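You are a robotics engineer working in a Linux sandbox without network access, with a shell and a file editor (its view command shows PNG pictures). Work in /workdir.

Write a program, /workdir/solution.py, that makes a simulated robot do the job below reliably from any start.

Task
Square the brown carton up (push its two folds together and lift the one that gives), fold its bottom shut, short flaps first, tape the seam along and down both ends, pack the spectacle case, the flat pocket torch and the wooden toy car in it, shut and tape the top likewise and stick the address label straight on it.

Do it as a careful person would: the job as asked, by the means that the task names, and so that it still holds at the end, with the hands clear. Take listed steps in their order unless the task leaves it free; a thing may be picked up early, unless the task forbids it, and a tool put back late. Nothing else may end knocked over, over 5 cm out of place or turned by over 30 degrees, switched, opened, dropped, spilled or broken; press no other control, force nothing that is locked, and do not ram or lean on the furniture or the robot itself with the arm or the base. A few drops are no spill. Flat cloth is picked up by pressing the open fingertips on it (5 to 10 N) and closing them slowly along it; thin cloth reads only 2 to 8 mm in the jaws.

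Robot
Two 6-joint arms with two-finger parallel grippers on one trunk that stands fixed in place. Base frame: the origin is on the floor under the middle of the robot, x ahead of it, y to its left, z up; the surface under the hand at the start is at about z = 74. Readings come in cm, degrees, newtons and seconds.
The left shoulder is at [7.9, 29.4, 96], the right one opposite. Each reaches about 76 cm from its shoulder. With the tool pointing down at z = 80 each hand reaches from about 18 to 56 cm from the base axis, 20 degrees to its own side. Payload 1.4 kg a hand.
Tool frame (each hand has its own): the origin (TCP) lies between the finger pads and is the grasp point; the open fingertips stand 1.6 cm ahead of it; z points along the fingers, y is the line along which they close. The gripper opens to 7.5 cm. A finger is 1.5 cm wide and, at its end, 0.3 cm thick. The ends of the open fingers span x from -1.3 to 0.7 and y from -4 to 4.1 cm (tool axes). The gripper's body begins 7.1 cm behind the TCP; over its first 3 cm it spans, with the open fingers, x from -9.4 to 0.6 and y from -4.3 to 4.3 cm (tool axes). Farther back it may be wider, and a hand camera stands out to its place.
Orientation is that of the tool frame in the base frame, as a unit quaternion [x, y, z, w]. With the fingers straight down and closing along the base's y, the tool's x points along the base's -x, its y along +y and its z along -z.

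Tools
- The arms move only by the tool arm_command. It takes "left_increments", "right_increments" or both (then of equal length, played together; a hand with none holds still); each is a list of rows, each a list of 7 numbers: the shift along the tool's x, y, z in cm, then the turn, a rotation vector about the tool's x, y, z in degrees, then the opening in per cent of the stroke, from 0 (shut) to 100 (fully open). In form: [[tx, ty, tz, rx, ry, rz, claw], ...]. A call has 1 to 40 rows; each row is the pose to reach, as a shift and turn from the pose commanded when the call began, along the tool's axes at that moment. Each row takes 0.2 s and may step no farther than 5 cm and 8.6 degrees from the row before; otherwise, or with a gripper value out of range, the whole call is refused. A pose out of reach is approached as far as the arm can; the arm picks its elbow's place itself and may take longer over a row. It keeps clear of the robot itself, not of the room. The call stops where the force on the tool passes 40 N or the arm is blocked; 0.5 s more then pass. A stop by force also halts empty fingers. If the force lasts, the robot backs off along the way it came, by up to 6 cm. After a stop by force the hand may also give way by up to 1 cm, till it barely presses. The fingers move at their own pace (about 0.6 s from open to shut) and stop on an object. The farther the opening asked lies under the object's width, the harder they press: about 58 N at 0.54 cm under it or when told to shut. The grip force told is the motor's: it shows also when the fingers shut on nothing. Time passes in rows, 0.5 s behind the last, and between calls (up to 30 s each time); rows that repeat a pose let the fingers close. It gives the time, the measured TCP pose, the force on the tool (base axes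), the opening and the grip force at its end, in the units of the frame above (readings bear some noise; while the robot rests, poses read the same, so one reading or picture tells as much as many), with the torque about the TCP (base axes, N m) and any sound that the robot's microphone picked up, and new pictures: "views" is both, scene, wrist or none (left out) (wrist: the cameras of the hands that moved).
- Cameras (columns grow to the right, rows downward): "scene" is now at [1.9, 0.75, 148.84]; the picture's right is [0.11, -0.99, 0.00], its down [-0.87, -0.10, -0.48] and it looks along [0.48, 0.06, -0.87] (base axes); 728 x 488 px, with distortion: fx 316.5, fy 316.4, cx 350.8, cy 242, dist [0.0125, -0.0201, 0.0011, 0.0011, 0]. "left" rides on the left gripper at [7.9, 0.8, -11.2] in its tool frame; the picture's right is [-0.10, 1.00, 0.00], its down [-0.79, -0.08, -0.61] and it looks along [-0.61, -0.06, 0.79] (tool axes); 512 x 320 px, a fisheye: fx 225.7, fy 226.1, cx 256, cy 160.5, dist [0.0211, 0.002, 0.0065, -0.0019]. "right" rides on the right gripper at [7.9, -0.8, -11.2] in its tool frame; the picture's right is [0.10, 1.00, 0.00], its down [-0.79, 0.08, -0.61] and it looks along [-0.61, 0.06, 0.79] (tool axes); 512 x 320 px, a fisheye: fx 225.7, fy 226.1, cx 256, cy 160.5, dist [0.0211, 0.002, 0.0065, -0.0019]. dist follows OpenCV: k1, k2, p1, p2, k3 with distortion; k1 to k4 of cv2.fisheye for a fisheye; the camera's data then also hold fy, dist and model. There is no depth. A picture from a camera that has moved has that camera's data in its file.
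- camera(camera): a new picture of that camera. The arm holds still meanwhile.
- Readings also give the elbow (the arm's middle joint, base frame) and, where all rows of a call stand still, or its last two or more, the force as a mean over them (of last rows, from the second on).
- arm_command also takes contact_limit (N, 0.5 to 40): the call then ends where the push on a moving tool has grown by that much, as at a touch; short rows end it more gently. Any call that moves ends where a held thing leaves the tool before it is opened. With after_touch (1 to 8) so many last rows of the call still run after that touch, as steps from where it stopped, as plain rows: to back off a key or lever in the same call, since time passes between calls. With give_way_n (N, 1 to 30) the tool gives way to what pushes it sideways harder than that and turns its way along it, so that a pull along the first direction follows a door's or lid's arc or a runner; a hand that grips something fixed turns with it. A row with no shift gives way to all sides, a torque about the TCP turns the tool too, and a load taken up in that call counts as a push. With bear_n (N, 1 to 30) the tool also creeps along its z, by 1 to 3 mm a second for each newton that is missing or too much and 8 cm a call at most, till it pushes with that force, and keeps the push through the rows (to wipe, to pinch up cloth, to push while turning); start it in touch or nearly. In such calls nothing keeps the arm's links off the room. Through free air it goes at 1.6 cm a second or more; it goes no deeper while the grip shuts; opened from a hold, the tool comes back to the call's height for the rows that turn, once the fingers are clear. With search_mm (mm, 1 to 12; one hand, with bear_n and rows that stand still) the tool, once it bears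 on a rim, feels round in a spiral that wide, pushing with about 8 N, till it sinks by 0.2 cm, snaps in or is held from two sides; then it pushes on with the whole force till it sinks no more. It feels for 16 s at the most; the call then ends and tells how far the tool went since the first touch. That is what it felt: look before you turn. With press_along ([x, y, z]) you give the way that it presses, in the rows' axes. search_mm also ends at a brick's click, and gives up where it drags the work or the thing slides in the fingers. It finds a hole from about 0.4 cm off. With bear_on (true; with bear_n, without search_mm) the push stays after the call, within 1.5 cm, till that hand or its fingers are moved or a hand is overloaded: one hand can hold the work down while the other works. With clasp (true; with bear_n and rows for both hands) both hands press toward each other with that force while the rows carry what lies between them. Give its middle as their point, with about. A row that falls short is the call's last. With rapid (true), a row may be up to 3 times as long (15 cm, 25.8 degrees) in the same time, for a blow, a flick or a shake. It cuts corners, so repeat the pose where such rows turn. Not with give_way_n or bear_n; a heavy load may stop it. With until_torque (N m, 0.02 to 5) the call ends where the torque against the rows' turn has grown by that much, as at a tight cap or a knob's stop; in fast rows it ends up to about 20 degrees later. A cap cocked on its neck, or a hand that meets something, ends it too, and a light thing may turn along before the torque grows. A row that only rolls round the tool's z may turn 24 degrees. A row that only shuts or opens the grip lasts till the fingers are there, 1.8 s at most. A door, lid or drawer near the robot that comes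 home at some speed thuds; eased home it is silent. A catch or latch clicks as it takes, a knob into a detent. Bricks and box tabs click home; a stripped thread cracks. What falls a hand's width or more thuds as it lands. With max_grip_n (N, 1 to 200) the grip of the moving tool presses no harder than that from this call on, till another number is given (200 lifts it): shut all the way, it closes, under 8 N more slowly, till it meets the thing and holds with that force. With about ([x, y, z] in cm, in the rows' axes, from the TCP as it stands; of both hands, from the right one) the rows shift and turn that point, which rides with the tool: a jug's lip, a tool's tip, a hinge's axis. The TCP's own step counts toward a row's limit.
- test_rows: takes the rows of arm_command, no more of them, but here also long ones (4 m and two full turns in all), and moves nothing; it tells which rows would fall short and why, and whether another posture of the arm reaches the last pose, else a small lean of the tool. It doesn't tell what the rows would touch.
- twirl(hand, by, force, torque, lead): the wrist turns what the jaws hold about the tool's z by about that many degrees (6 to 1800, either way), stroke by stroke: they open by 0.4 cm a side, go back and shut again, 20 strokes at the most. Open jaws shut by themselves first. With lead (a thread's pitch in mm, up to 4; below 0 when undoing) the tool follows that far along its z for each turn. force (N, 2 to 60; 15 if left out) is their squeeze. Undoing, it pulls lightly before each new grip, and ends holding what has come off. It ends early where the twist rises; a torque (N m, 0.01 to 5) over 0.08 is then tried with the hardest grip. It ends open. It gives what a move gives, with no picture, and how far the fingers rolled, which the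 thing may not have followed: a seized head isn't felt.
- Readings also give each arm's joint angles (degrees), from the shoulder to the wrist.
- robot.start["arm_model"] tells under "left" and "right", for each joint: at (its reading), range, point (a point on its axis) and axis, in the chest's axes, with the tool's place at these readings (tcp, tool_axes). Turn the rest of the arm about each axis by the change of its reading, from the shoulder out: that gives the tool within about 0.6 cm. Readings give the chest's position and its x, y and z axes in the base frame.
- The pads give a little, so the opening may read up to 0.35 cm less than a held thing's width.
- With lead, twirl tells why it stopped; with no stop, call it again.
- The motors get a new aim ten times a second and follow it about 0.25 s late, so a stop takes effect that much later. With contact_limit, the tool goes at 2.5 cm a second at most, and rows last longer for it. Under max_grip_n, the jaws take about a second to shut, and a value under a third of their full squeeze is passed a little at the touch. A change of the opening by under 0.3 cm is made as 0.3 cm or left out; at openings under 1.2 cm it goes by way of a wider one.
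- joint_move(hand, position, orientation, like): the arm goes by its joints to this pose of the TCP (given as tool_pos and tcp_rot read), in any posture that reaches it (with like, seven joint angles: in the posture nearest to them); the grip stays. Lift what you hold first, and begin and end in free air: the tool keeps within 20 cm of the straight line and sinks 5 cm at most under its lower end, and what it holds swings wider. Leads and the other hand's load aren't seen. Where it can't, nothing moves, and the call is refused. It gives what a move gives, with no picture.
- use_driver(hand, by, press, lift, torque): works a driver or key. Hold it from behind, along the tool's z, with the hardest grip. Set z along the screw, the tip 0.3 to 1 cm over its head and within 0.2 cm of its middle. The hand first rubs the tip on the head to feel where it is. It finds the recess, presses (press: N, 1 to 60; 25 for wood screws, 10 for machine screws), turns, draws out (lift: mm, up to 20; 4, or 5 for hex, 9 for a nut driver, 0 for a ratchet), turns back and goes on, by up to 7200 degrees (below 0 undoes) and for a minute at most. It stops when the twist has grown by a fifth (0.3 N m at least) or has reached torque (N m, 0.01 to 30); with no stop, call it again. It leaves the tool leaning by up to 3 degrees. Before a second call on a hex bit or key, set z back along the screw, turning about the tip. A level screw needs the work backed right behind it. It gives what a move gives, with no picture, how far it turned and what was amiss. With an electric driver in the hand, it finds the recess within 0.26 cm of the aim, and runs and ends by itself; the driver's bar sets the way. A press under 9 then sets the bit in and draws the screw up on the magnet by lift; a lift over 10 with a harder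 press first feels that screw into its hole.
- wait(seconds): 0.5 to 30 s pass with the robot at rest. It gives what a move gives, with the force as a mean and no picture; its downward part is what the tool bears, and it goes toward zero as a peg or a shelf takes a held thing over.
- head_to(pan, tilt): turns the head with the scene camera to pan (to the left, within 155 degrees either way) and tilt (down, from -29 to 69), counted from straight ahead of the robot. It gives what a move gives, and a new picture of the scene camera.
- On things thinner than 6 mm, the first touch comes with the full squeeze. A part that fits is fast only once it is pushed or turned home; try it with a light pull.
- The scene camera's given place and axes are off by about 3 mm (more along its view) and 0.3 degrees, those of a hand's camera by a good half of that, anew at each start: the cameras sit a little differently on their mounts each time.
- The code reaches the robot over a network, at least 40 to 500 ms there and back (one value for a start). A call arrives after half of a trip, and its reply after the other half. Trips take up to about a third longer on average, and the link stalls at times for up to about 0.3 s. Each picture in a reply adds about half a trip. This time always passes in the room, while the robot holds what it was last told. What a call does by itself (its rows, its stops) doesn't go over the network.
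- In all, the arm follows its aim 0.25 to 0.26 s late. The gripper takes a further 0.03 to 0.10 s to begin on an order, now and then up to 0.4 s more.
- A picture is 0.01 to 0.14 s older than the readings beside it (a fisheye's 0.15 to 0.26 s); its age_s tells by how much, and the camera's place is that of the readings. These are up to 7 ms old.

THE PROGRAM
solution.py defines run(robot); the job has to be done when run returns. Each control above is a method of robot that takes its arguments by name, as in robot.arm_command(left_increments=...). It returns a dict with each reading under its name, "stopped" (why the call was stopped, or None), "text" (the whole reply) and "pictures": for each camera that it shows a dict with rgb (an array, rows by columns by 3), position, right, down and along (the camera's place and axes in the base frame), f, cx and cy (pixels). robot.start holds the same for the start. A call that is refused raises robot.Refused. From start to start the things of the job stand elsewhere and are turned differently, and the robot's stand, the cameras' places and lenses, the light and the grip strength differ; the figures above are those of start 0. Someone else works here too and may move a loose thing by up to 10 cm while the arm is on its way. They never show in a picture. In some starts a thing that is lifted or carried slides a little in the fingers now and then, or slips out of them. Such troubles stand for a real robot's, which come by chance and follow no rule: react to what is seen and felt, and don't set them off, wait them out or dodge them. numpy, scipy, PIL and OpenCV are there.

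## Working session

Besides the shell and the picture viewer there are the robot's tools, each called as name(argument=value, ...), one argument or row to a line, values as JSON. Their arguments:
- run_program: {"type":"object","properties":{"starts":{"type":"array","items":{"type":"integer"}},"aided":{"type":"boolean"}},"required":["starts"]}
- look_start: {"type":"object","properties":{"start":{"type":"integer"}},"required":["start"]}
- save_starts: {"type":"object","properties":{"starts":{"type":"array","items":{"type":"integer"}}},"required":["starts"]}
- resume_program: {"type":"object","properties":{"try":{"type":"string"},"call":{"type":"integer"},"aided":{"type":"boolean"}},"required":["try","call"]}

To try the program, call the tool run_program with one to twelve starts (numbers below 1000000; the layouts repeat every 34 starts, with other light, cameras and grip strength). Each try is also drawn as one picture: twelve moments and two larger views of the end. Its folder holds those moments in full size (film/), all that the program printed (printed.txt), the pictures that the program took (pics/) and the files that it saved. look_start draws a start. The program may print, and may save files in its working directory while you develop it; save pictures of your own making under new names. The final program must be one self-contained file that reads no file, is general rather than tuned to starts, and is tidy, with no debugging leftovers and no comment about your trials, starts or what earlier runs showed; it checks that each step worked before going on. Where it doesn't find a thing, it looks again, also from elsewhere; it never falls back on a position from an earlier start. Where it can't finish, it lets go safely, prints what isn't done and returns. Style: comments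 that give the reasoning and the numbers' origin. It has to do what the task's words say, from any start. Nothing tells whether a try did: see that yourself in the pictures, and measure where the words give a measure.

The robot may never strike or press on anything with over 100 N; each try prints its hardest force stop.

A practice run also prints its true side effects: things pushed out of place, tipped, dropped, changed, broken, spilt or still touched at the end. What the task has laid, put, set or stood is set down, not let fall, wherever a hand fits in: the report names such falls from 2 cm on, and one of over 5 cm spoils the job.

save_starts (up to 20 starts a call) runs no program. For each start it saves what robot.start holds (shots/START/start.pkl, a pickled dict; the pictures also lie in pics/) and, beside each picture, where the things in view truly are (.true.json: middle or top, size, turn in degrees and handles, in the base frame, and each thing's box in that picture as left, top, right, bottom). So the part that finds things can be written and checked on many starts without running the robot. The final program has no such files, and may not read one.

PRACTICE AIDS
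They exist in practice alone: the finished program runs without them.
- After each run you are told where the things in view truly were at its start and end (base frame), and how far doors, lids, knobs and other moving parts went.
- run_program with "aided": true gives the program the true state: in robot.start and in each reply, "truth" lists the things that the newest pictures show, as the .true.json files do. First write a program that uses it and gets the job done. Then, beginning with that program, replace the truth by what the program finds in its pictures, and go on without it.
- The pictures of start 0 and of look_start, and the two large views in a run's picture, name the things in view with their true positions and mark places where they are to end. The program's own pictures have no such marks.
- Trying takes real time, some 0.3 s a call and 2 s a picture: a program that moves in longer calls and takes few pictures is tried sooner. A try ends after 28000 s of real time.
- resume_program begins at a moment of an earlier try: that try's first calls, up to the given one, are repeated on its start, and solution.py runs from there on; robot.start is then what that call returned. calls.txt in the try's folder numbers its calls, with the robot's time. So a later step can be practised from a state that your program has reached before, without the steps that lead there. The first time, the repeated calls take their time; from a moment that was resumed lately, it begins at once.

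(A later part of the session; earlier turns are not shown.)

```bash
cd /workdir; cat src/steps3.py
```

```text
# ---------------------------------------------------------------- forming the carton
# Angle of the short walls and the squeeze (N) at it, which falls as the walls get a lever. Past 100 degrees a wall
# would meet the left hand.
SQUEEZE = [(2, 24), (4, 24), (7, 23), (15, 16), (22, 12), (35, 8), (50, 6), (70, 4), (90, 4), (102, 4)]
SPRUNG = 45  # about where the walls spring back to
OUTWARD = {"left": -1, "right": 1}


def on_its_side(flat, shear):
    """The flat carton with its short walls raised, on the long wall that was under."""
    right = flat[:3, 0]
    T = pose(flat[:3, 3] + (cos(shear) - 1) * WIDTH / 2 * right, frame(cross(right, Z), x=right))
    return Carton(T, shear).resting()


def at_fold(hand, flat, slope, angle=2, force=0.0, outside=0.0, height=0.7):
    """The closed finger ends against a fold, pressing toward the other one. The right fold rises with the angle.

    The hand's slope is its tilt away from the carton, its lean toward the robot, a half turn or none, and how much nearer
    to the robot than the fold's middle it is. A leaning hand rolls, so that the lowest corner of its finger ends leads.
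    """
    tilt, lean, roll, nearer = slope
    out = OUTWARD[hand] * flat[:3, 0]
    middle = flat[:3, 3] - nearer * flat[:3, 1] + height * Z
    p = middle + ((LENGTH + WIDTH) / 2 + outside) * out
    push = -force * cos(angle / 2) * out
    if hand == "right":
        p = p + WIDTH * (out * (cos(angle) - cos(2)) + Z * (sin(angle) - sin(2)))
        push = force * unit(middle - (LENGTH + WIDTH) / 2 * out - p)
    else:
        p = p + np.clip(angle - 50, 0, 40) / 80 * Z
        tilt += max(0, angle - 100 + 0.75 * (90 - 2 * tilt)) * 0.4
    R = frame(-Z * cos(tilt) - out * sin(tilt), x=-flat[:3, 1]) @ rot(Z, roll + OUTWARD[hand] * min(lean, 20))
    return loaded(hand, tip_at(p, rot(flat[:3, 0], lean) @ R), (push, p))


def folds_plan(job, stages, skip=()):
    """Slopes with which both hands can follow the carton through stages of its flat place, the angle and the force.

    If they only slide it, the hands may stand more upright, and they may be at the flaps' edges too.
    """
    def way(hand, tilt, lean, roll, nearer):
        slope = tilt, lean, roll, nearer
        if not (lean and roll) and all(solve(hand, at_fold(hand, flat, slope, *stage))[1] > 2 for flat, *stage in stages):
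            return (come_down(at_fold(hand, stages[0][0], slope, outside=2.8))
                    + [at_fold(hand, flat, slope, angle) for flat, angle, _ in stages])

    def cost(tilt, lean, roll, nearer):
        return 0.04 * abs(tilt - tilts[0]) + 0.015 * lean + 0.3 * nearer / places[-1]

    tilts, places = ((28, 20, 36), (0, 3)) if stages[-1][1] > 2 else ((15, 25, 35), (0, 5, 10))
    best = Plan(-99.0, None, None)
    for nearer in places:
        if best.score < 0.8:
            plan = job.choose_both(way, [tilts, range(0, 51, 10), (0, 180), [nearer]], opening=0, enough=2.0, cost=cost,
                                   skip=["carton", *skip])
            best = max(best, plan, key=lambda entry: entry.score)
    return best


def feel_table(job, plan):
    """Brings the finger ends down beside the folds and gives the height that they read on the table."""
    flat = job.places["carton"]
    for hand in HANDS:
        job.opening[hand] = 0
        job.travel(hand, shifted(plan.way[hand][0], Z))
    sight = job.look()
    if not job.review(sight) or not job.find("carton", sight) or differ(job.places["carton"], flat, 1.2, 4):
        raise Missed("something has moved")
    job.put("carton", flat)
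    job.glide(**{h: [job.ahead(h, shifted(plan.way[h][1], 1.1 * Z))] for h in HANDS}, step=1)
    return {h: tip[2] - TABLE for h, tip in job.feel(HANDS, -Z).items()}


class Squeeze:
    """Both hands on the folds of the flat carton.

    Pushed at its outer corners the carton is at dead centre, and only a push at the creases between the two layers opens
    it. These lie 0.35 and 0.9 cm over the table. So the hands' height is put right again and again as the wrists bend.
    """

    def __init__(self, job, plan, heights):
        self.job, self.slopes, self.flat, self.angle = job, plan.choice, job.places["carton"], 2
        felt = feel_table(job, plan)
        # A leaning hand that drags on the table digs in, so the hands keep above it till they have met the folds.
        job.glide(**{h: [shifted(job.aim[h], Z)] for h in HANDS})
        self.height = {h: felt[h] + max(above, 0.45) for h, above in zip(HANDS, heights)}
        self.outside, self.lift = dict.fromkeys(HANDS, 2.2), dict.fromkeys(HANDS, 0.3)
        self.level(0)
        self.level(0)
        # The command for a push lies higher than the fold, so the hands must touch before they push.
        for outside in np.arange(0.4, -2.5, -0.45):
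            self.outside = dict.fromkeys(HANDS, outside)
            self.follow([(2, 0)], step=0.7)
            if self.slack() < -1.1:
                self.outside = {h: outside + self.behind(h) for h in HANDS}
                self.height = {h: felt[h] + above for h, above in zip(HANDS, heights)}
                return
        raise Stopped("the fingers do not meet the folds")

    def unloaded(self, hand):
        return apply(at_fold(hand, self.flat, self.slopes[hand], self.angle, 0, self.outside[hand], self.height[hand]), TIP)

    def behind(self, hand):
        return OUTWARD[hand] * self.flat[:3, 0] @ (self.job.tip(hand) - self.unloaded(hand))

    def slack(self):
        """How much nearer to each other the finger ends are than they should be."""
        return -sum(map(self.behind, HANDS))

    def follow(self, stages, **options):
        # Each newton bends the hand down by 0.013 cm more than it reads.
        self.job.glide(**{h: [at_fold(h, self.flat, self.slopes[h], angle, force, self.outside[h],
                                      self.height[h] + self.lift[h] + 0.013 * force) for angle, force in stages]
                          for h in HANDS}, **options)
        self.angle = stages[-1][0]

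    def level(self, force):
        self.follow([(self.angle, force)], step=0.7)
        for h in HANDS:
            self.lift[h] += np.clip(self.unloaded(h)[2] + 0.013 * force - self.job.tip(h)[2], -0.4, 0.4)

    def hold(self, force):
        self.level(force)
        if self.slack() > 1 + force / 12:
            raise Stopped("a finger has slid over its fold")

    def carry(self, goal, force, up):
        """Takes the carton to another place, so far above the table."""
        self.height = {h: z + up for h, z in self.height.items()}
        for self.flat in [self.flat] * (up > 0) + slide_way(self.flat, goal):
            self.job.put("carton", self.flat)
            self.hold(force)
        self.height = {h: z - up for h, z in self.height.items()}


def leave_folds(job, flat):
    job.glide(**{h: [shifted(job.aim[h], out * OUTWARD[h] * flat[:3, 0] + up * (Z - 0.3 * X)) for out, up in ((3, 1.5), (3, 7))]
                 for h in HANDS})


def slide_way(flat, goal, count=0):
    return [blend(flat, goal, t) for t in np.linspace(0, 1, count or 1 + steps(flat, goal, 2.5, 5))]


def sliding(flat, goal):
    return [(place, 2, 5) for place in slide_way(flat, goal, 4)]


def opening(flat, goal):
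    return ([(flat, *SQUEEZE[0])] + [(place, *SQUEEZE[3]) for place in slide_way(flat, goal, 3)]
            + [(goal, *stage) for stage in SQUEEZE[6::3]] + [(goal, 80, 4), (goal, SPRUNG, 0)])


def slide_carton(job, goal):
    """Slides the flat carton between the finger ends, which just clear the table."""
    plan = feasible(folds_plan(job, sliding(job.places["carton"], goal)), "slide the carton", -2.5)
    squeeze = Squeeze(job, plan, (0.35, 0.6))
    squeeze.carry(goal, 3.5, 0)
    squeeze.level(0)


def open_carton(job, goal, height, harder):
    """Squeezes the two folds together and lifts the right one on its arc. Once the folds have opened a little they are
    grooves that hold the finger ends, and the carton can be carried by them to where it is wanted next."""
    flat = job.places["carton"]
    squeeze = Squeeze(job, feasible(folds_plan(job, opening(flat, goal)), "reach the carton's folds", -2.5), (0.15, height))
    stages = [(angle, min(31, force * harder)) for angle, force in SQUEEZE]
    for share in (0.3, 0.55, 0.8, 1):
        squeeze.hold(share * stages[0][1])
    squeeze.follow(stages[:4], step=1)
    if differ(flat, goal, 1, 3):
        squeeze.carry(goal, stages[3][1], 1.0)
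    squeeze.follow(stages[3:7], step=1)
    # At 50 degrees, a carton that has come up flat keeps the hands 3.7 cm farther apart.
    if squeeze.slack() < -1.5:
        return squeeze.follow([(35, 6), (20, 6), (7, 6), (2, 5), (2, 0)], step=1)
    squeeze.follow(SQUEEZE[7:], step=1)
    job.call("wait", seconds=8)
    squeeze.follow([(90, 3), (70, 2), (55, 1), (SPRUNG, 0)], step=1.5)


def choose_places(job):
    """Where to leave the opened carton for standing it up, and whether to slide it there before opening it.

    The nearer it has to lie to the robot, the more it must be turned to the left hand, which takes it by a flap.
    The loose things are taken to be away, and the room that all this takes is reserved.
    """
    flat, fixed = job.places["carton"], job.others("carton", *LOOSE)
    places = [lying(x, y, yaw) for x, y, yaw in itertools.product(range(35, 51, 3), range(-34, -5, 4), range(-130, -69, 10))
              if yaw < -100 + 4 * (x - 39)]
    places = [T for T in places if room(filled(KINDS["carton"].blocks(T)), fixed) > 1.5]
    best_for_the_hand = lying(48, -20, -85), lying(41, -30, -120)
    places.sort(key=lambda T: min((0.6 * vec(*gap(T, flat)) + gap(T, good)) @ vec(1, 0.3) for good in best_for_the_hand))
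    best = (-99, None)
    for goal in [flat] + places:
        cartons = carton_way(job, on_its_side(goal, SPRUNG), LOOSE)
        stand = stand_plan(job, cartons, LOOSE)
        for slide in (False, True)[:1 + (goal is not flat)]:
            score, ways = stand.score + 0.5, [("left", stand.way)]
            for stages in [opening(goal, goal), sliding(flat, goal)] if slide else [opening(flat, goal)]:
                if score > best[0]:
                    plan = folds_plan(job, stages, LOOSE)
                    score, ways = min(score, plan.score + 1 - 0.6 * slide), ways + list((plan.way or {}).items())
            if score > best[0]:
                best = (score, goal, slide, cartons, ways)
            if best[0] > 0.8:
                break
        if best[0] > 0.8:
            break
    if best[1] is None:
        raise Failed("found no place to open the carton")
    _, goal, slide, cartons, ways = best
    swept = [KINDS["carton"].blocks(T) for T in slide_way(flat, goal)] + [carton.blocks() for carton in cartons]
    job.reserve(np.vstack([*map(filled, swept), *(b for hand, way in ways for b in job.shapes(hand, way, 0))]))
    return goal, slide


def square_up(job):
    """From try to try, the right hand meets its fold at another height and the squeeze gets harder."""
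    tries = [(0.9, 1), (1.1, 1.15), (0.75, 1.3), (1.0, 1.3), (1.25, 1.3), (0.6, 1.3), (0.9, 1.3)]
    planned_for = None
    for _ in range(16):
        if planned_for is None or differ(job.places["carton"], planned_for, 1, 3):
            planned_for, (goal, slide) = job.places["carton"], choose_places(job)
        if make_room(job):
            continue
        try:
            if slide:
                slide_carton(job, goal)
            elif tries:
                open_carton(job, goal, *tries.pop(0))
            else:
                break
        except Missed:
            job.search("carton", *LOOSE)
            continue
        except Stopped:
            pass
        flat = job.places["carton"]
        leave_folds(job, flat)
        if job.see_carton(on_its_side(flat, 25), shear=23) and job.carton.shear > 18:
            return job.reserve()
        job.put("carton", flat)
        job.search("carton")
    raise Failed("the carton did not open")


def see_again(job, shear=0):
    if not job.see_carton(job.carton, shear):
        raise Failed("lost sight of the carton")
    return job.carton


def still_there(job, shear=0):
    before = job.carton
    return not differ(see_again(job, shear).T, before.T, 1.5, 5)


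def again_if_missed(step):
    """Repeats a step if the carton turns out to be elsewhere before the hand has done anything to it."""
    def repeated(job, *args):
        for _ in range(4):
            try:
                return step(job, *args)
            except Missed:
                pass
        return step(job, *args)
    return repeated


def arrive(job, hand, opening, T, shear=0):
    job.opening[hand] = opening
    job.travel(hand, T)
    if not still_there(job, shear):
        raise Missed("the carton does not stay in place")


def grasp_flap(job, hand, opening, way, shear=0):
    arrive(job, hand, opening, way[0], shear)
    job.move(hand, *[job.ahead(hand, T) for T in way[1:]], step=1.5)
    job.jaws(hand, 0)
    if not CARD / 3 < job.width(hand) < 1:
        job.missed.append(way[-1])
        job.jaws(hand, opening)
        job.move(hand, *way[-2::-1])
        see_again(job, shear)
        raise Missed("cannot get hold of a flap")
    job.missed.clear()


def pinch(along, slant, flip, reach=5.8):
    """The hand on a flap, in the flap's frame. With a slant of 90 it comes along the crease."""
    return pose([along, 0, reach], frame(vec(sin(slant), 0, -cos(slant)), y=flip * Y))


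def at_bench(job, carton, shear):
    """The carton on the bench. However it is sheared, its far wall is in the same place."""
    carton = carton.but(T=job.bench, shear=shear)
    return carton.moved((job.bench[:3, 1] - carton.across) * WIDTH / 2).resting()


def carton_way(job, start, skip=()):
    """Poses of the carton from lying to standing on the bench, on the way that keeps farthest from other things."""
    goal = at_bench(job, start, start.shear)
    yaw = wrap(bearing(goal.seam) - bearing(start.seam))
    upright = pose(start.middle, goal.moved(yaw=-yaw).T[:3, :3])

    def way(lift, late_shift, late_turn):
        found = []
        for t in np.linspace(0, 1, 9):
            carton = start.but(T=blend(start.T, upright, min(1, 1.15 * t)))
            carton = carton.moved((goal.middle - start.middle) * t ** late_shift, yaw * t ** late_turn)
            found.append(carton.resting(lift * min(1, 5 * t, 4 * (1 - t))))
        return found

    best = (-99, None)
    for choice in itertools.product((3, 5.5), (0.6, 1, 2), (0.6, 1, 2)):
        cartons = way(*choice)
        free = room(np.vstack([filled(c.blocks()) for c in cartons[1:-1]]), job.others("carton", *skip) + TRUNK)
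        best = max(best, (free, cartons), key=lambda entry: entry[0])
        if free > 1.5:
            break
    return best[1]


def stand_plan(job, cartons, skip=()):
    """The flap bends outward as far as the hand must point down to take it, and keeps a third of that bend. For packing,
    that is room for the wrist.

    The lower finger keeps a centimetre more from the short flap beside it: rising under that, it would shear the tube flat.
    """
    start = cartons[0]

    def way(bend, along, slant, reach):
        grip = pinch(along, slant, -1, reach)
        held = [c.hinge(1, -bend * max(0.35, 1 - i / 3)) @ grip for i, c in enumerate(cartons)]
        level = pose((start.hinge(1, 0) @ grip)[:3, 3], held[0][:3, :3])
        return [shifted(level, (10.8 - reach) * start.axis), level, held[0]] + held

    beside = [Block(start.hinge(2) @ pose(FLAP / 2 * Z), (WIDTH, CARD + 2, FLAP + 2))]
    work = [start.blocks() + beside] * 2 + [start.blocks(held=1) + beside] * 2 + [c.blocks(held=1) for c in cartons[1:]]
    return job.choose("left", way, [range(5, 36, 10), range(1, 8), range(-75, -29, 5), (6.2, 7)], work=work,
                      opening=[OPEN, OPEN, 4] + [1] * len(cartons), skip=["carton", *skip], enough=2.0,
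                      cost=lambda bend, along, slant, reach: 0.02 * (bend if start.lower else 25 - min(bend, 25))
                      + 0.08 * max(0, bend - 25) + 0.03 * along + reach - 6.2)


@again_if_missed
def stand_up(job):
    """Takes the lying carton by its upper long flap and stands it on the bench. The left hand keeps hold."""
    cartons = carton_way(job, job.carton)
    plan = feasible(stand_plan(job, cartons), "stand the carton up", -3)
    grasp_flap(job, "left", OPEN, plan.way[:3], 6 * (job.carton.lower is not None))
    job.move("left", *plan.way[4:], step=1.5, turn=4, hold=1)
    # If the pinch is nearer to the flap's edge than meant, the hand now bears on the carton.
    job.move("left", shifted(job.aim["left"], max(0, (job.at("left") - job.aim["left"])[2, 3]) * Z))
    job.put_carton(cartons[-1].folded(1, -0.35 * plan.choice[0]))


def off_flap(job, hand, k):
    """Opens a pinch and leaves over the flap's edge."""
    job.jaws(hand, 3.5)
    job.move(hand, shifted(job.aim[hand], 5.5 * job.carton.hinge(k)[:3, 2]))


SPREAD = -38  # a long flap that is bent out so far springs back to about -17 degrees


@again_if_missed
def take_near_flap(job, cartons=(), mates=None):
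    """The right hand takes the near long flap from above, with a grip that it can keep through these poses of the
    carton. It keeps to the right half, since the left hand will work at the other end."""
    cartons = [job.carton] * 2 + [job.carton.folded(3, SPREAD), *cartons]

    def way(*choice):
        held = [c.hinge(3) @ pinch(*choice) for c in cartons]
        return [shifted(held[0], 5 * Z)] + held[1:]

    plan = feasible(job.choose("right", way, [(4, 6, 8), range(-75, 46, 15), (1, -1)], skip=["carton"], enough=2.0,
                               opening=[OPEN] * 2 + [2] * (len(cartons) - 2), work=[c.blocks() for c in cartons],
                               mates=mates and mates[:1] * 3 + mates,
                               cost=lambda along, slant, flip: 0.1 * (8 - along) + 0.01 * abs(slant + 15)), "take the near flap")
    grasp_flap(job, "right", OPEN, plan.way[:2])
    return pinch(*plan.choice)


def steer(job, hand):
    """Slides the held carton back to the bench: each pinch turns it by the few degrees that the hand is off."""
    seen = see_again(job)
    goal = at_bench(job, seen, seen.shear)
    job.move(hand, goal.T @ inv(seen.T) @ job.aim[hand], step=1, turn=3)
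    job.put_carton(goal)


def on_end_wall(carton, hand, point, pitch, inward, roll):
    """The closed finger ends at that point of an end wall. With inward at 90 degrees they would be square to it."""
    out = OUTWARD[hand] * X
    R = frame(cos(inward) * (cos(pitch) * Y - sin(pitch) * Z) - sin(inward) * out, x=-out) @ rot(Z, roll)
    return carton.T @ tip_at(point + out * (LENGTH / 2 + 0.9), R)


def squeezing(hand, T, force, carton):
    return loaded(hand, T, (-force * OUTWARD[hand] * carton.seam, apply(T, TIP)))


def choose_clasp(job, way, work, skip=()):
    return job.choose_both(way, [range(0, 91, 15), (25, 30, 35, 45, 60, 75), (0, 90, -90, 180)], opening=0, enough=2.5, work=work,
                           cost=lambda pitch, inward, roll: 0.01 * (75 - inward), skip=["carton", *skip])


def slide_to(job, place, shift, turn):
    """Slides the standing carton between two finger ends, unless it is within so many centimetres and degrees of the place.

    The carton lines up with where the finger ends truly are, so a further try aims off by as much as the last one missed.
    """
    goal = aim = job.carton.but(T=place).resting()
    for _ in range(3):
        carton = job.carton
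        if not differ(carton.T, goal.T, shift, turn):
            return

        def way(hand, *slope):
            T, there = [on_end_wall(c, hand, 0 * Z, *slope) for c in (carton, aim)]
            there = tip_at(apply(there, TIP), T[:3, :3])
            return [shifted(T, 3 * OUTWARD[hand] * carton.seam), T, there, shifted(there, 3 * OUTWARD[hand] * aim.seam + 2 * Z)]

        plan = choose_clasp(job, way, [carton.blocks()] * 2 + [aim.blocks()] * 2)
        if plan.score < -1.5:
            return
        for hand in HANDS:
            job.opening[hand] = 0
            job.travel(hand, plan.way[hand][0])
        if still_there(job):
            job.glide(**{h: [squeezing(h, plan.way[h][i], force, c) for i, force, c in
                             ((1, 0, carton), (1, 12, carton), (2, 12, aim), (2, 0, aim), (3, 0, aim))] for h in HANDS}, step=0.8)
            job.put_carton(goal)
            seen = see_again(job)
            aim = aim.moved(np.clip(goal.middle - seen.middle, -2, 2), np.clip(wrap(bearing(goal.seam) - bearing(seen.seam)), -8, 8))


def set_square(job):
    """Shears the tube to square by its two long flaps: as far past it as it goes first, since the creases keep only two
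    thirds of a bend."""
    job.carton = job.carton.but(shear=job.carton.shear + 10)
    carton, flaps = see_again(job, 20), {"left": 1, "right": 3}
    if differ(carton.T, at_bench(job, carton, carton.shear).T, 2, 6):
        steer(job, "left")
        carton = see_again(job, 10)

    def stages(*shears):
        return [at_bench(job, carton, shear).moved(0.6 * Z - 5 * max(0, -cos(shear)) * job.bench[:3, 0]) for shear in shears]

    def follow(cartons, **options):
        job.glide(**{h: [c.hinge(k) @ grips[h] for c in cartons] for h, k in flaps.items()}, step=1, **options)

    grips, check = {"left": inv(carton.hinge(1)) @ job.aim["left"]}, [carton] + stages(carton.shear, 90, 133)
    grips["right"] = take_near_flap(job, check, job.shapes("left", [c.hinge(1) @ grips["left"] for c in check]))
    follow(stages(*np.linspace(carton.shear, 133, 9)))
    job.call("wait", seconds=10)
    square = at_bench(job, carton, 90).folded(1, 0)
    follow(stages(*range(120, 89, -10)) + [square], hold=2)
    job.put_carton(square)
    for hand, k in flaps.items():
        off_flap(job, hand, k)
    job.park("left")
    see_again(job, 10)
```

```bash
cd /workdir; cat src/steps4.py
```

```text
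# ---------------------------------------------------------------- shutting an end
KEPT = 0.57  # the share of a bend that a crease keeps if it has lasted 10 s


def iron(p, azimuth, steeper=0):
    """Finger ends at p, pointing down so far that the fingers' slanted edge lies level for 11 cm behind them."""
    return pointing(p, 54 + steeper, azimuth, 180)


@again_if_missed
def bend_short_flap(job, k):
    """Takes a short flap by its edge and bends it in as far as the hand fits between the long flaps.

    A push could not begin this: the finger ends slide on the flaps from about 8 degrees on, and the soft tube shears away.
    """
    carton = job.carton

    def way(last, *choice):
        held = [carton.hinge(k, share * last) @ pinch(*choice, reach=7.2) for share in (0, 0.3, 0.55, 0.8, 1)]
        return [shifted(held[0], 4.5 * Z)] + held

    plan = feasible(job.choose("right", way, [(55, 50, 45), (-3, -1.5, 0, 1.5, 3), range(-50, 51, 10), (1, -1)], enough=2.0,
                               opening=[OPEN] * 2 + [0.4] * 4, skip=["carton"], work=[carton.but(shear=90).blocks(held=k)] * 6,
                               cost=lambda last, along, slant, flip: 0.1 * (55 - last) + 0.004 * abs(slant)), "bend a short flap")
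    grasp_flap(job, "right", OPEN, plan.way[:2])
    job.move("right", *plan.way[2:], step=1.2, turn=4)
    job.call("wait", seconds=10)
    job.move("right", *plan.way[4:2:-1], step=1.2, turn=5)
    job.put_carton(carton.folded(k, KEPT * plan.choice[0]))
    off_flap(job, "right", k)


@again_if_missed
def iron_short_flap(job, k, last):
    """Presses straight down on the bent flap's edge, which needs no second hand. Down between the walls, the
    flap squares the tube. The finger ends point to the right flap's crease, so that one can be pressed past level."""
    carton, first = job.carton.but(shear=90), job.carton.upper[k]
    # The flap's angle, how far the finger ends are past its edge and over it, and the force.
    stages = [(first, 3.8, 2.5, 0), (first, 3.8, -0.4, 0), (50, 3.5, -0.4, 3), (70, 2.8, -0.4, 5), (88, 2.2 + k, -0.4, 6)]
    tips = [carton.on_flap(k, angle, FLAP) + past * carton.seam + up * Z for angle, past, up, _ in stages]
    tips.append(carton.on_flap(k, last, 6.2) if k == 0 else tips[-1])

    def way(swing, steeper):
        return [iron(p, bearing(carton.seam) + swing, steeper * share) for p, share in zip(tips, (0, 0, 0, 0, 0.3, 1))]

    plan = feasible(job.choose("right", way, [(0, -8, 8), (5, 10) if k else (12, 18)], opening=0, skip=["carton"],
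                               work=[carton.blocks(held=k)] * 6, cost=lambda swing, _: 0.05 * abs(swing)), "press a short flap")
    arrive(job, "right", 0, plan.way[0])
    job.move("right", *[loaded("right", job.ahead("right", T), (-stage[3] * Z, apply(T, TIP)))
                        for T, stage in zip(plan.way[1:], stages[1:] + stages[-1:])], step=1.2)
    job.call("wait", seconds=10)
    job.move("right", *plan.way[4::-1], step=1.5)
    job.put_carton(carton.folded(k, KEPT * last))


def off_the_end(carton, T):
    """The way out of a pinch on a long flap. The wrist rises, for it is close to its limit and to the robot's stand."""
    return turned(drawn_back(T, 5.5), carton.across, 12, apply(T, -4 * Z))


@again_if_missed
def pinch_long_flap(job, k):
    """Takes a long flap near its left end, with the fingers along its crease."""
    carton, toward = job.carton, (1 if k == 1 else -1)

    def way(along, slant):
        held = [carton.hinge(k, angle) @ pinch(along * toward, -slant * toward, -toward, 5.5) for angle in (carton.upper[k], 30, 62, 76)]
        return [shifted(held[0], 4.5 * carton.hinge(k)[:3, 2]), *held, off_the_end(carton, held[-1])]

    shut = carton.folded(0, 90).folded(2, 90)
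    work = [shut.blocks()] * 2 + [shut.blocks(held=k)] * 2 + [[]] * 2
    plan = feasible(job.choose("left", way, [(8.7, 9.4), (90, 86, 82, 76, 70, 60)], opening=[5, 5, 1, 1, 1, 1], skip=["carton"],
                               work=work, mates=[job.body("right")] * 6, enough=2.0,
                               cost=lambda along, slant: along - 8.7 + (0.2 if k == 1 else 0.05) * (90 - slant)), "take a long flap", -3)
    grasp_flap(job, "left", 5.5, plan.way[:2])


def folding(job, k, *angles):
    """The left hand's poses for these angles of the long flap that it holds."""
    return [job.carton.hinge(k, angle) @ inv(job.carton.hinge(k)) @ job.aim["left"] for angle in angles]


def fold_long_flap(job, k, angle):
    job.move("left", *folding(job, k, *np.linspace(job.carton.upper[k], angle, 6)[1:]), step=1.2, turn=4)
    job.put_carton(job.carton.folded(k, angle))


def spread_near_flap(job):
    """The right hand bends its flap out of the way and leaves it."""
    grip = inv(job.carton.hinge(3)) @ job.aim["right"]
    job.move("right", *[job.carton.hinge(3, SPREAD * share) @ grip for share in (0.5, 1)], step=1.2, turn=5, hold=8)
    job.put_carton(job.carton.folded(3, 0.45 * SPREAD))
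    job.move("right", job.carton.hinge(3) @ grip, step=1.2, turn=5)
    off_flap(job, "right", 3)


def hold_short_flaps(job):
    """Lays the slanted edge of the right hand's fingers across both short flaps and presses them level.

    Left as they spring back, they would jam the first long flap.
    """
    carton = job.carton
    level = carton.middle + (HEIGHT / 2 - 0.1) * Z

    def way(swing, lean, aside):
        edge = level - aside * carton.across
        forward = heading(bearing(carton.seam) + swing)
        T = turned(iron(edge + 5.6 * forward, bearing(forward)), carton.seam, lean, edge)
        # The left flap stands higher, and the heel of the fingers must not come down in front of its edge.
        return [shifted(T, up * Z - back * forward) for up, back in ((11, 2), (5.5, 2), (3.7, 0), (0, 0))]

    work = [carton.blocks()] + [carton.folded(0, 120).folded(2, 120).folded(1, a).blocks() for a in (0, 0, 20)]
    plan = feasible(job.choose("right", way, [(0, 8, 16, 24), (0, 10, 20), (0, 1, 2, 3)], opening=0, skip=["carton"], work=work,
                               mates=job.shapes("left", folding(job, 1, 32) * 4), cost=lambda swing, lean, aside: 0.02 * (swing + lean)),
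                    "hold the short flaps")
    job.opening["right"] = 0
    job.travel("right", plan.way[0])
    *down, low = [job.ahead("right", T) for T in plan.way[1:]]
    job.move("right", *down, loaded("right", low, (-7 * Z, level)), step=1.2, hold=2)
    return plan.way[0]


def finish_long_flap(job, k):
    """The left hand folds as far as its finger under the flap allows. There the right one takes over and presses the flap
    level for a while. Otherwise it would spring back so far that one hand could not press both long flaps down."""
    eased, folded = folding(job, k, 70, 76)
    fold_long_flap(job, k, 76)
    # A stiff crease holds the hand back by 10 degrees, and from so steep a flap the right hand would push the carton away.
    job.move("left", job.ahead("left", folded), step=1, hold=1)
    carton = see_again(job)

    def way(along, *slope):
        spots = [carton.on_flap(k, angle, 5.4 / sin(angle)) + along * carton.seam for angle in (72, 90)]
        return [pointing(p, *slope) for p in (spots[0] + 5 * Z, *spots)]

    work = [carton.folded(k, angle).blocks() for angle in (55, 76, 92)]
    plan = feasible(job.choose("right", way, [(4, 7), (45, 55, 65), range(-60, 91, 30), (0, 180, 90, -90)], opening=0, enough=1.5,
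                               skip=["carton"], work=work, mates=[job.body("left")] * 3,
                               cost=lambda along, pitch, azimuth, roll: 0.02 * (65 - pitch) + 0.03 * along), "press a long flap")
    job.opening["right"] = 0
    job.travel("right", plan.way[0])
    on, level = [job.ahead("right", T) for T in plan.way[1:]]
    job.move("right", shifted(on, 2.2 * Z), step=1)
    job.feel(["right"], -Z, 4, 0.35, 3.2)
    job.opening["left"] = 1.6
    job.glide([eased], [shifted(job.aim["right"], -0.3 * Z)], hold=3)
    job.move("left", off_the_end(carton, eased), step=1.2, turn=3)
    job.move("right", loaded("right", level, (-8 * Z, apply(level, TIP))), step=1)
    job.call("wait", seconds=10)
    job.move("right", on, plan.way[0], step=1.2)
    job.put_carton(carton.folded(k, KEPT * 90))
    job.park("right")
    see_again(job)


def flap_left_up(job):
    """1 if the far long flap stands up, which leaves the dark inside in view. -1 if the near one does, which then
    juts out beyond the carton's end. Else 0."""
    carton, sight = see_again(job), job.look()
    body, card = sight.draw(carton.panels()) > 0, sight.mask("card")
    inside = sight.draw([prism(carton.T @ pose(2.2 * Y), oblong(6.5, 3.4), *[HEIGHT / 2 + CARD] * 2)]) > 0
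    inside &= ~sight.behind(job.body("left"), 0.2)
    dark = sight.light < np.percentile(sight.light[card & body], 80) - 1.0
    beyond = sight.draw([apply(carton.hinge(3, 48), [[x, 0, z] for x in (0, LENGTH / 2) for z in (0, FLAP)])]) > 0
    beyond &= ~grown(body, 4)
    if TRACE: print("   dark", (dark & inside).sum(), inside.sum(), "jut", (card & beyond).sum(), beyond.sum())
    return 1 if (dark & inside).sum() > 0.25 * inside.sum() else -int((card & beyond).sum() > 0.4 * beyond.sum())


@again_if_missed
def press_long_flaps(job):
    """Presses the long flaps down with a finger on each, near their left ends, and stays there.

    If the fingers miss one, they come again more to that side.
    """
    aside = 0.0
    for _ in range(4):
        carton = job.carton
        shut = carton.but(upper=None)
        top = carton.middle + (HEIGHT / 2 + CARD) * Z - 7 * carton.seam + aside * carton.across
        plan = feasible(job.choose("left", lambda pitch: [pointing(top + up * Z, pitch, bearing(carton.seam)) for up in (7.5, 0)],
                                   [(25, 35, 45, 55)], cost=lambda pitch: 0.02 * abs(pitch - 38), opening=OPEN, skip=["carton"],
                                   work=[carton.blocks(), shut.blocks()]), "press the long flaps")
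        arrive(job, "left", OPEN, plan.way[0])
        job.settle({"left": plan.way[0]}, turn=True)
        low = job.ahead("left", plan.way[1])
        job.move("left", low, loaded("left", low, (-16 * Z, top)), step=1, hold=2)
        # Nearer to the seam the fingers have more lever on the flaps.
        job.opening["left"] = 3.5
        job.move("left", loaded("left", shifted(low, -aside * carton.across), (-14 * Z, top)), hold=4)
        job.put_carton(shut)
        side = flap_left_up(job)
        if not side and job.tip("left")[2] < top[2] + 1.6:
            return
        job.move("left", low, plan.way[0], step=1.5)
        job.put_carton(job.carton.but(upper=carton.upper))
        see_again(job)
        aside += 1.1 * side
    raise Failed("the long flaps do not go down")


def shut_end(job):
    """Short flaps, then long flaps."""
    slide_to(job, job.bench, 2.5, 6)
    job.park("left")
    # The goods leave room for a flap to go 16 degrees past level.
    for k, last in ((0, 106 if job.carton.lower is None else 115), (2, 88)):
        bend_short_flap(job, k)
        see_again(job, 8)
        iron_short_flap(job, k, last)
        see_again(job)
    take_near_flap(job, [at_bench(job, job.carton, 90)])
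    steer(job, "right")
    pinch_long_flap(job, 1)
    spread_near_flap(job)
    steer(job, "left")
    above = hold_short_flaps(job)
    fold_long_flap(job, 1, 32)
    job.move("right", above, step=2)
    job.put_carton(job.carton.folded(0, 88).folded(2, 88))
    finish_long_flap(job, 1)
    slide_to(job, job.bench, 3.5, 10)
    job.park("right")
    pinch_long_flap(job, 3)
    steer(job, "left")
    finish_long_flap(job, 3)
    job.park("left")


# ---------------------------------------------------------------- taping
END = LENGTH / 2 + CARD + ROLLER  # from the carton's middle to the roller on an end wall
TAIL = 4.8  # the tape goes about so far down the ends on the leaflet
WALL_SWERVE = 0.8  # on an end wall, the play in the wrist lets the roller go so much farther from the robot than on the top


class Seam:
    """The roller's place is given by how far it is along the seam, from the middle toward the left end, and how high
    over the top. The gun hangs nose down and leans back by so many degrees."""

    def __init__(self, carton):
        self.top, self.way = carton.middle + (HEIGHT / 2 + CARD) * Z, -carton.seam
        self.across, self.aside = carton.across, 0.0

    def hand(self, along, height, lean, forward=0.0, down=0.0):
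        """The command for that pose of the gun, with these pushes (N) at the roller."""
        nose = self.way * sin(lean) - Z * cos(lean)
        G = pose(self.top + along * self.way + self.aside * self.across + height * Z, frame(cross(Z, self.way), x=nose))
        return loaded("right", G @ TAPING_GRIP, (forward * self.way - down * Z, G[:3, 3]), (GUN_WEIGHT * Z, apply(G, GUN_MIDDLE)))

    def roller(self, job):
        p = (job.at("right") @ inv(TAPING_GRIP))[:3, 3] - self.top
        return p @ self.way, p[2]

    def centre(self, job, height):
        """Tape sticks only with the roller within 1.5 cm of the seam, which is about how far it strays from its reading.
        So the head compares the roller's black near end, 2.4 cm from its middle, with the seam ahead of it."""
        sight, here = job.look(), pose(self.top + self.roller(job)[0] * self.way, frame(Z, x=self.way))
        end, black = sight.dark_line(here @ pose([1, 2.4, height]), 9, 2, ~sight.mask("blue"))
        seam, sharp = sight.dark_line(here @ pose(7 * X), 8, 4, sight.mask("card"))
        if TRACE: print("   centre %.1f %.2f %.1f %.2f" % (end, black, seam, sharp))
        if black > 0.5:
            self.aside += np.clip(end - (seam if sharp > 0.06 else 0), -2, 2)


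def pin_plan(job, seam, lean):
    """The left finger ends on the far long flap, clear of the gun's way over the left half."""
    run = [(1, ROLLER, -10), (5, ROLLER, -25), (8, ROLLER, lean), (END + 3, 0, lean), (END + 2, -TAIL, lean), (END + 5, -TAIL, lean + 20)]
    mates = job.shapes("right", [seam.hand(*stage) for stage in run])
    carton = job.carton

    def way(along, *slope):
        return [pointing(seam.top + along * seam.way + 6 * carton.across, *slope)] * len(run)

    def cost(along, pitch, azimuth, roll):
        return 0.003 * abs(roll) + 0.05 * abs(along - 3) + 0.06 * (42 - pitch)

    return feasible(job.choose("left", way, [(0, 3, 5, 7), (20, 27, 35, 42), range(-120, -59, 10), (0, -45, 45, -90, 90)], cost,
                               opening=0, skip=["carton"], work=[carton.blocks()] * len(run), mates=mates),
                    "hold the carton for the tape", -3)


def draw_tape(job):
    """Up the right end, along the seam and down the left end, where the blade cuts the tape.

    The head cannot see the right end. This tells whether it sounded right there: tape rips where a strip begins and as it
    is laid, and it snaps where a strip ends.
    """
    seam = Seam(job.carton)
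    stages = [(8, ROLLER), (END, -1), (END, -TAIL)]
    lean = next((a for a in (-52, -49, -46) if all(solve("right", seam.hand(*s, a, -2.5))[1] > 3 for s in stages)), -44)
    pin = pin_plan(job, seam, lean).way[0]

    def go(*stages, step=0.6, **options):
        job.move("right", *[seam.hand(*stage) for stage in stages], step=step, turn=3, **options)
        return seam.roller(job)

    job.travel("right", seam.hand(-10, ROLLER + 2.5, 4), step=2.5, turn=5)
    seam.centre(job, seam.roller(job)[1])
    seam.aside = middle = seam.aside - WALL_SWERVE
    go((-END - 4, ROLLER + 2, 0), (-END - 6, -1, 4), (-END - 6, -TAIL, 8), step=1.5)
    since = len(job.heard)
    # The wrist gives 1.4 cm a newton along the seam, so a push finds the wall wherever it exactly is.
    wall = go((-END, -TAIL, 8, 3), step=1, hold=2)[0]
    for push, aside in ((4.5, 0), (6, 0), (6, -0.8), (6, 0.8), (7, 0)):
        seam.aside = middle + aside
        wall = go((wall, -TAIL, 8, push), hold=2)[0]
        go((wall, -TAIL + 1.8, 8, push), hold=1)
        whole = "rip" in job.heard[since:]
        if TRACE: print("   wall", len(LOG) - 1, push, aside, whole)
        if whole:
            break
        go((wall, -TAIL + 1.8, 8, 0), (wall, -TAIL, 8, 0), step=1)
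    since = len(job.heard)
    go((wall, -2, 8, push))
    for height in np.arange(-1.6, 4.5, 0.4):
        if go((wall, height, 8, 4))[0] > wall + 1.5:
            break
    else:
        raise Stopped("the roller does not get over the carton's edge")
    # The strip ends if the roller goes on for more than about 3 cm round the edge without pressing.
    level = go((wall + 1.8, height, 8, 0, 5), hold=2)[1]
    level = go((wall + 4, level, 6, 0, 5))[1]
    seam.centre(job, ROLLER)
    level = go((-4, level, -3, 0, 5))[1]
    whole = whole and "snap" not in job.heard[since:]
    level = go((1, level, -10, 0, 5))[1]
    # Half the seam holds the flaps, so the left hand can make way.
    job.move("left", shifted(job.at("left"), 2 * Z + 2 * seam.way), shifted(job.at("left"), 5 * Z + 6 * seam.way))
    job.opening["left"] = 0
    job.travel("left", shifted(pin, 3 * Z))
    job.press("left", pin, -15 * Z)
    seam.centre(job, ROLLER)
    seam.aside -= 0.4
    # The roller is up to 2 cm from where it reads, and that changes with the lean. So the gun takes the lean for
    # the end wall while it still feels the top.
    end = END + np.clip(wall + END, -1.5, 1.5)
    for along, tilt in ((4, -24), (6, -38), (7.5, lean)):
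        level = go((end - END + along, level, tilt, 0, 5))[1]
    under = level - ROLLER
    for along in np.arange(end - 3, END + 5, 0.8):
        end, height = go((along, level, lean, 0, 5.5), step=0.4)
        if height < level - 1:
            break
    else:
        raise Stopped("the roller does not get to the carton's edge")
    seam.aside = middle = seam.aside - WALL_SWERVE
    end = go((end, under - 1, lean), (end - 2.5, under - 1, lean, -3), hold=2)[0]
    for aside in (0, -0.9, 0.9):
        seam.aside = middle + aside
        go((end, under - 0.7, lean, -4.5), hold=2)
        since = len(job.heard)
        go((end, under - TAIL + 0.2, lean, -4))
        if TRACE: print("   end", len(LOG) - 1, aside, job.heard[since:])
        if "rip" in job.heard[since:] or aside > 0:
            break
        go((end, under - TAIL, lean), (end, under - 0.7, lean), step=1)
    since = len(job.heard)
    for tilt in range(lean + 8, lean + 27, 6):
        go((end, under - TAIL + 0.2, tilt, -3.5))
        if "snap" in job.heard[since:]:
            break
    go((end + 6, under - TAIL, tilt), (end + 6, 6, tilt / 2), step=1.5)
    return whole


def tape_shows(job):
    """Whether the head sees tape on every centimetre of the seam and of the first 3 cm down the left end."""
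    carton, sight = job.carton, job.look()
    top = carton.middle + (HEIGHT / 2 + CARD) * Z
    spots = [top + along * carton.seam for along in range(-10, 11)]
    spots += [top - (LENGTH / 2 + CARD) * carton.seam - down * Z for down in (0, 1, 2, 3)]
    px = sight.project([[p + aside * carton.across for aside in (-1, 0, 1)] for p in spots]).round().astype(int)
    return bool(sight.mask("tape")[px[..., 1], px[..., 0]].any(1).all())


@again_if_lost
def tape_once(job, name):
    """If the roller goes astray, the gun has slid in the fingers, and the next try takes it afresh."""
    ready_gun(job)
    slide_to(job, taping_place(job), 2.2, 4)
    take_gun(job, lambda place: TAPING_GRIP)
    flaps, since = job.carton.upper, len(job.heard)
    try:
        press_long_flaps(job)
        whole = draw_tape(job)
    except Stopped as stop:
        if TRACE: print("   taping:", stop)
        if job.heard[since:].count("rip") < 5:
            job.put_carton(job.carton.but(upper=flaps))
        if "left the tool" in str(stop):
            raise
        whole = False
        job.move("right", shifted(job.at("right"), 10 * Z), step=1.5)
    job.move("left", shifted(drawn_back(job.at("left"), 1.5), 4 * Z), step=1.2)
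    set_down(job, name, "right", TAPING_GRIP, job.gun_spot)
    return whole


def tape_seam(job):
    """Tapes the folded end while the left hand holds it shut, and goes over it again if the strip has a gap."""
    for _ in range(4):
        whole = tape_once(job, "tape gun")
        job.park("left")
        see_again(job)
        if whole and tape_shows(job):
            return
    raise Failed("the tape does not cover the seam")
```

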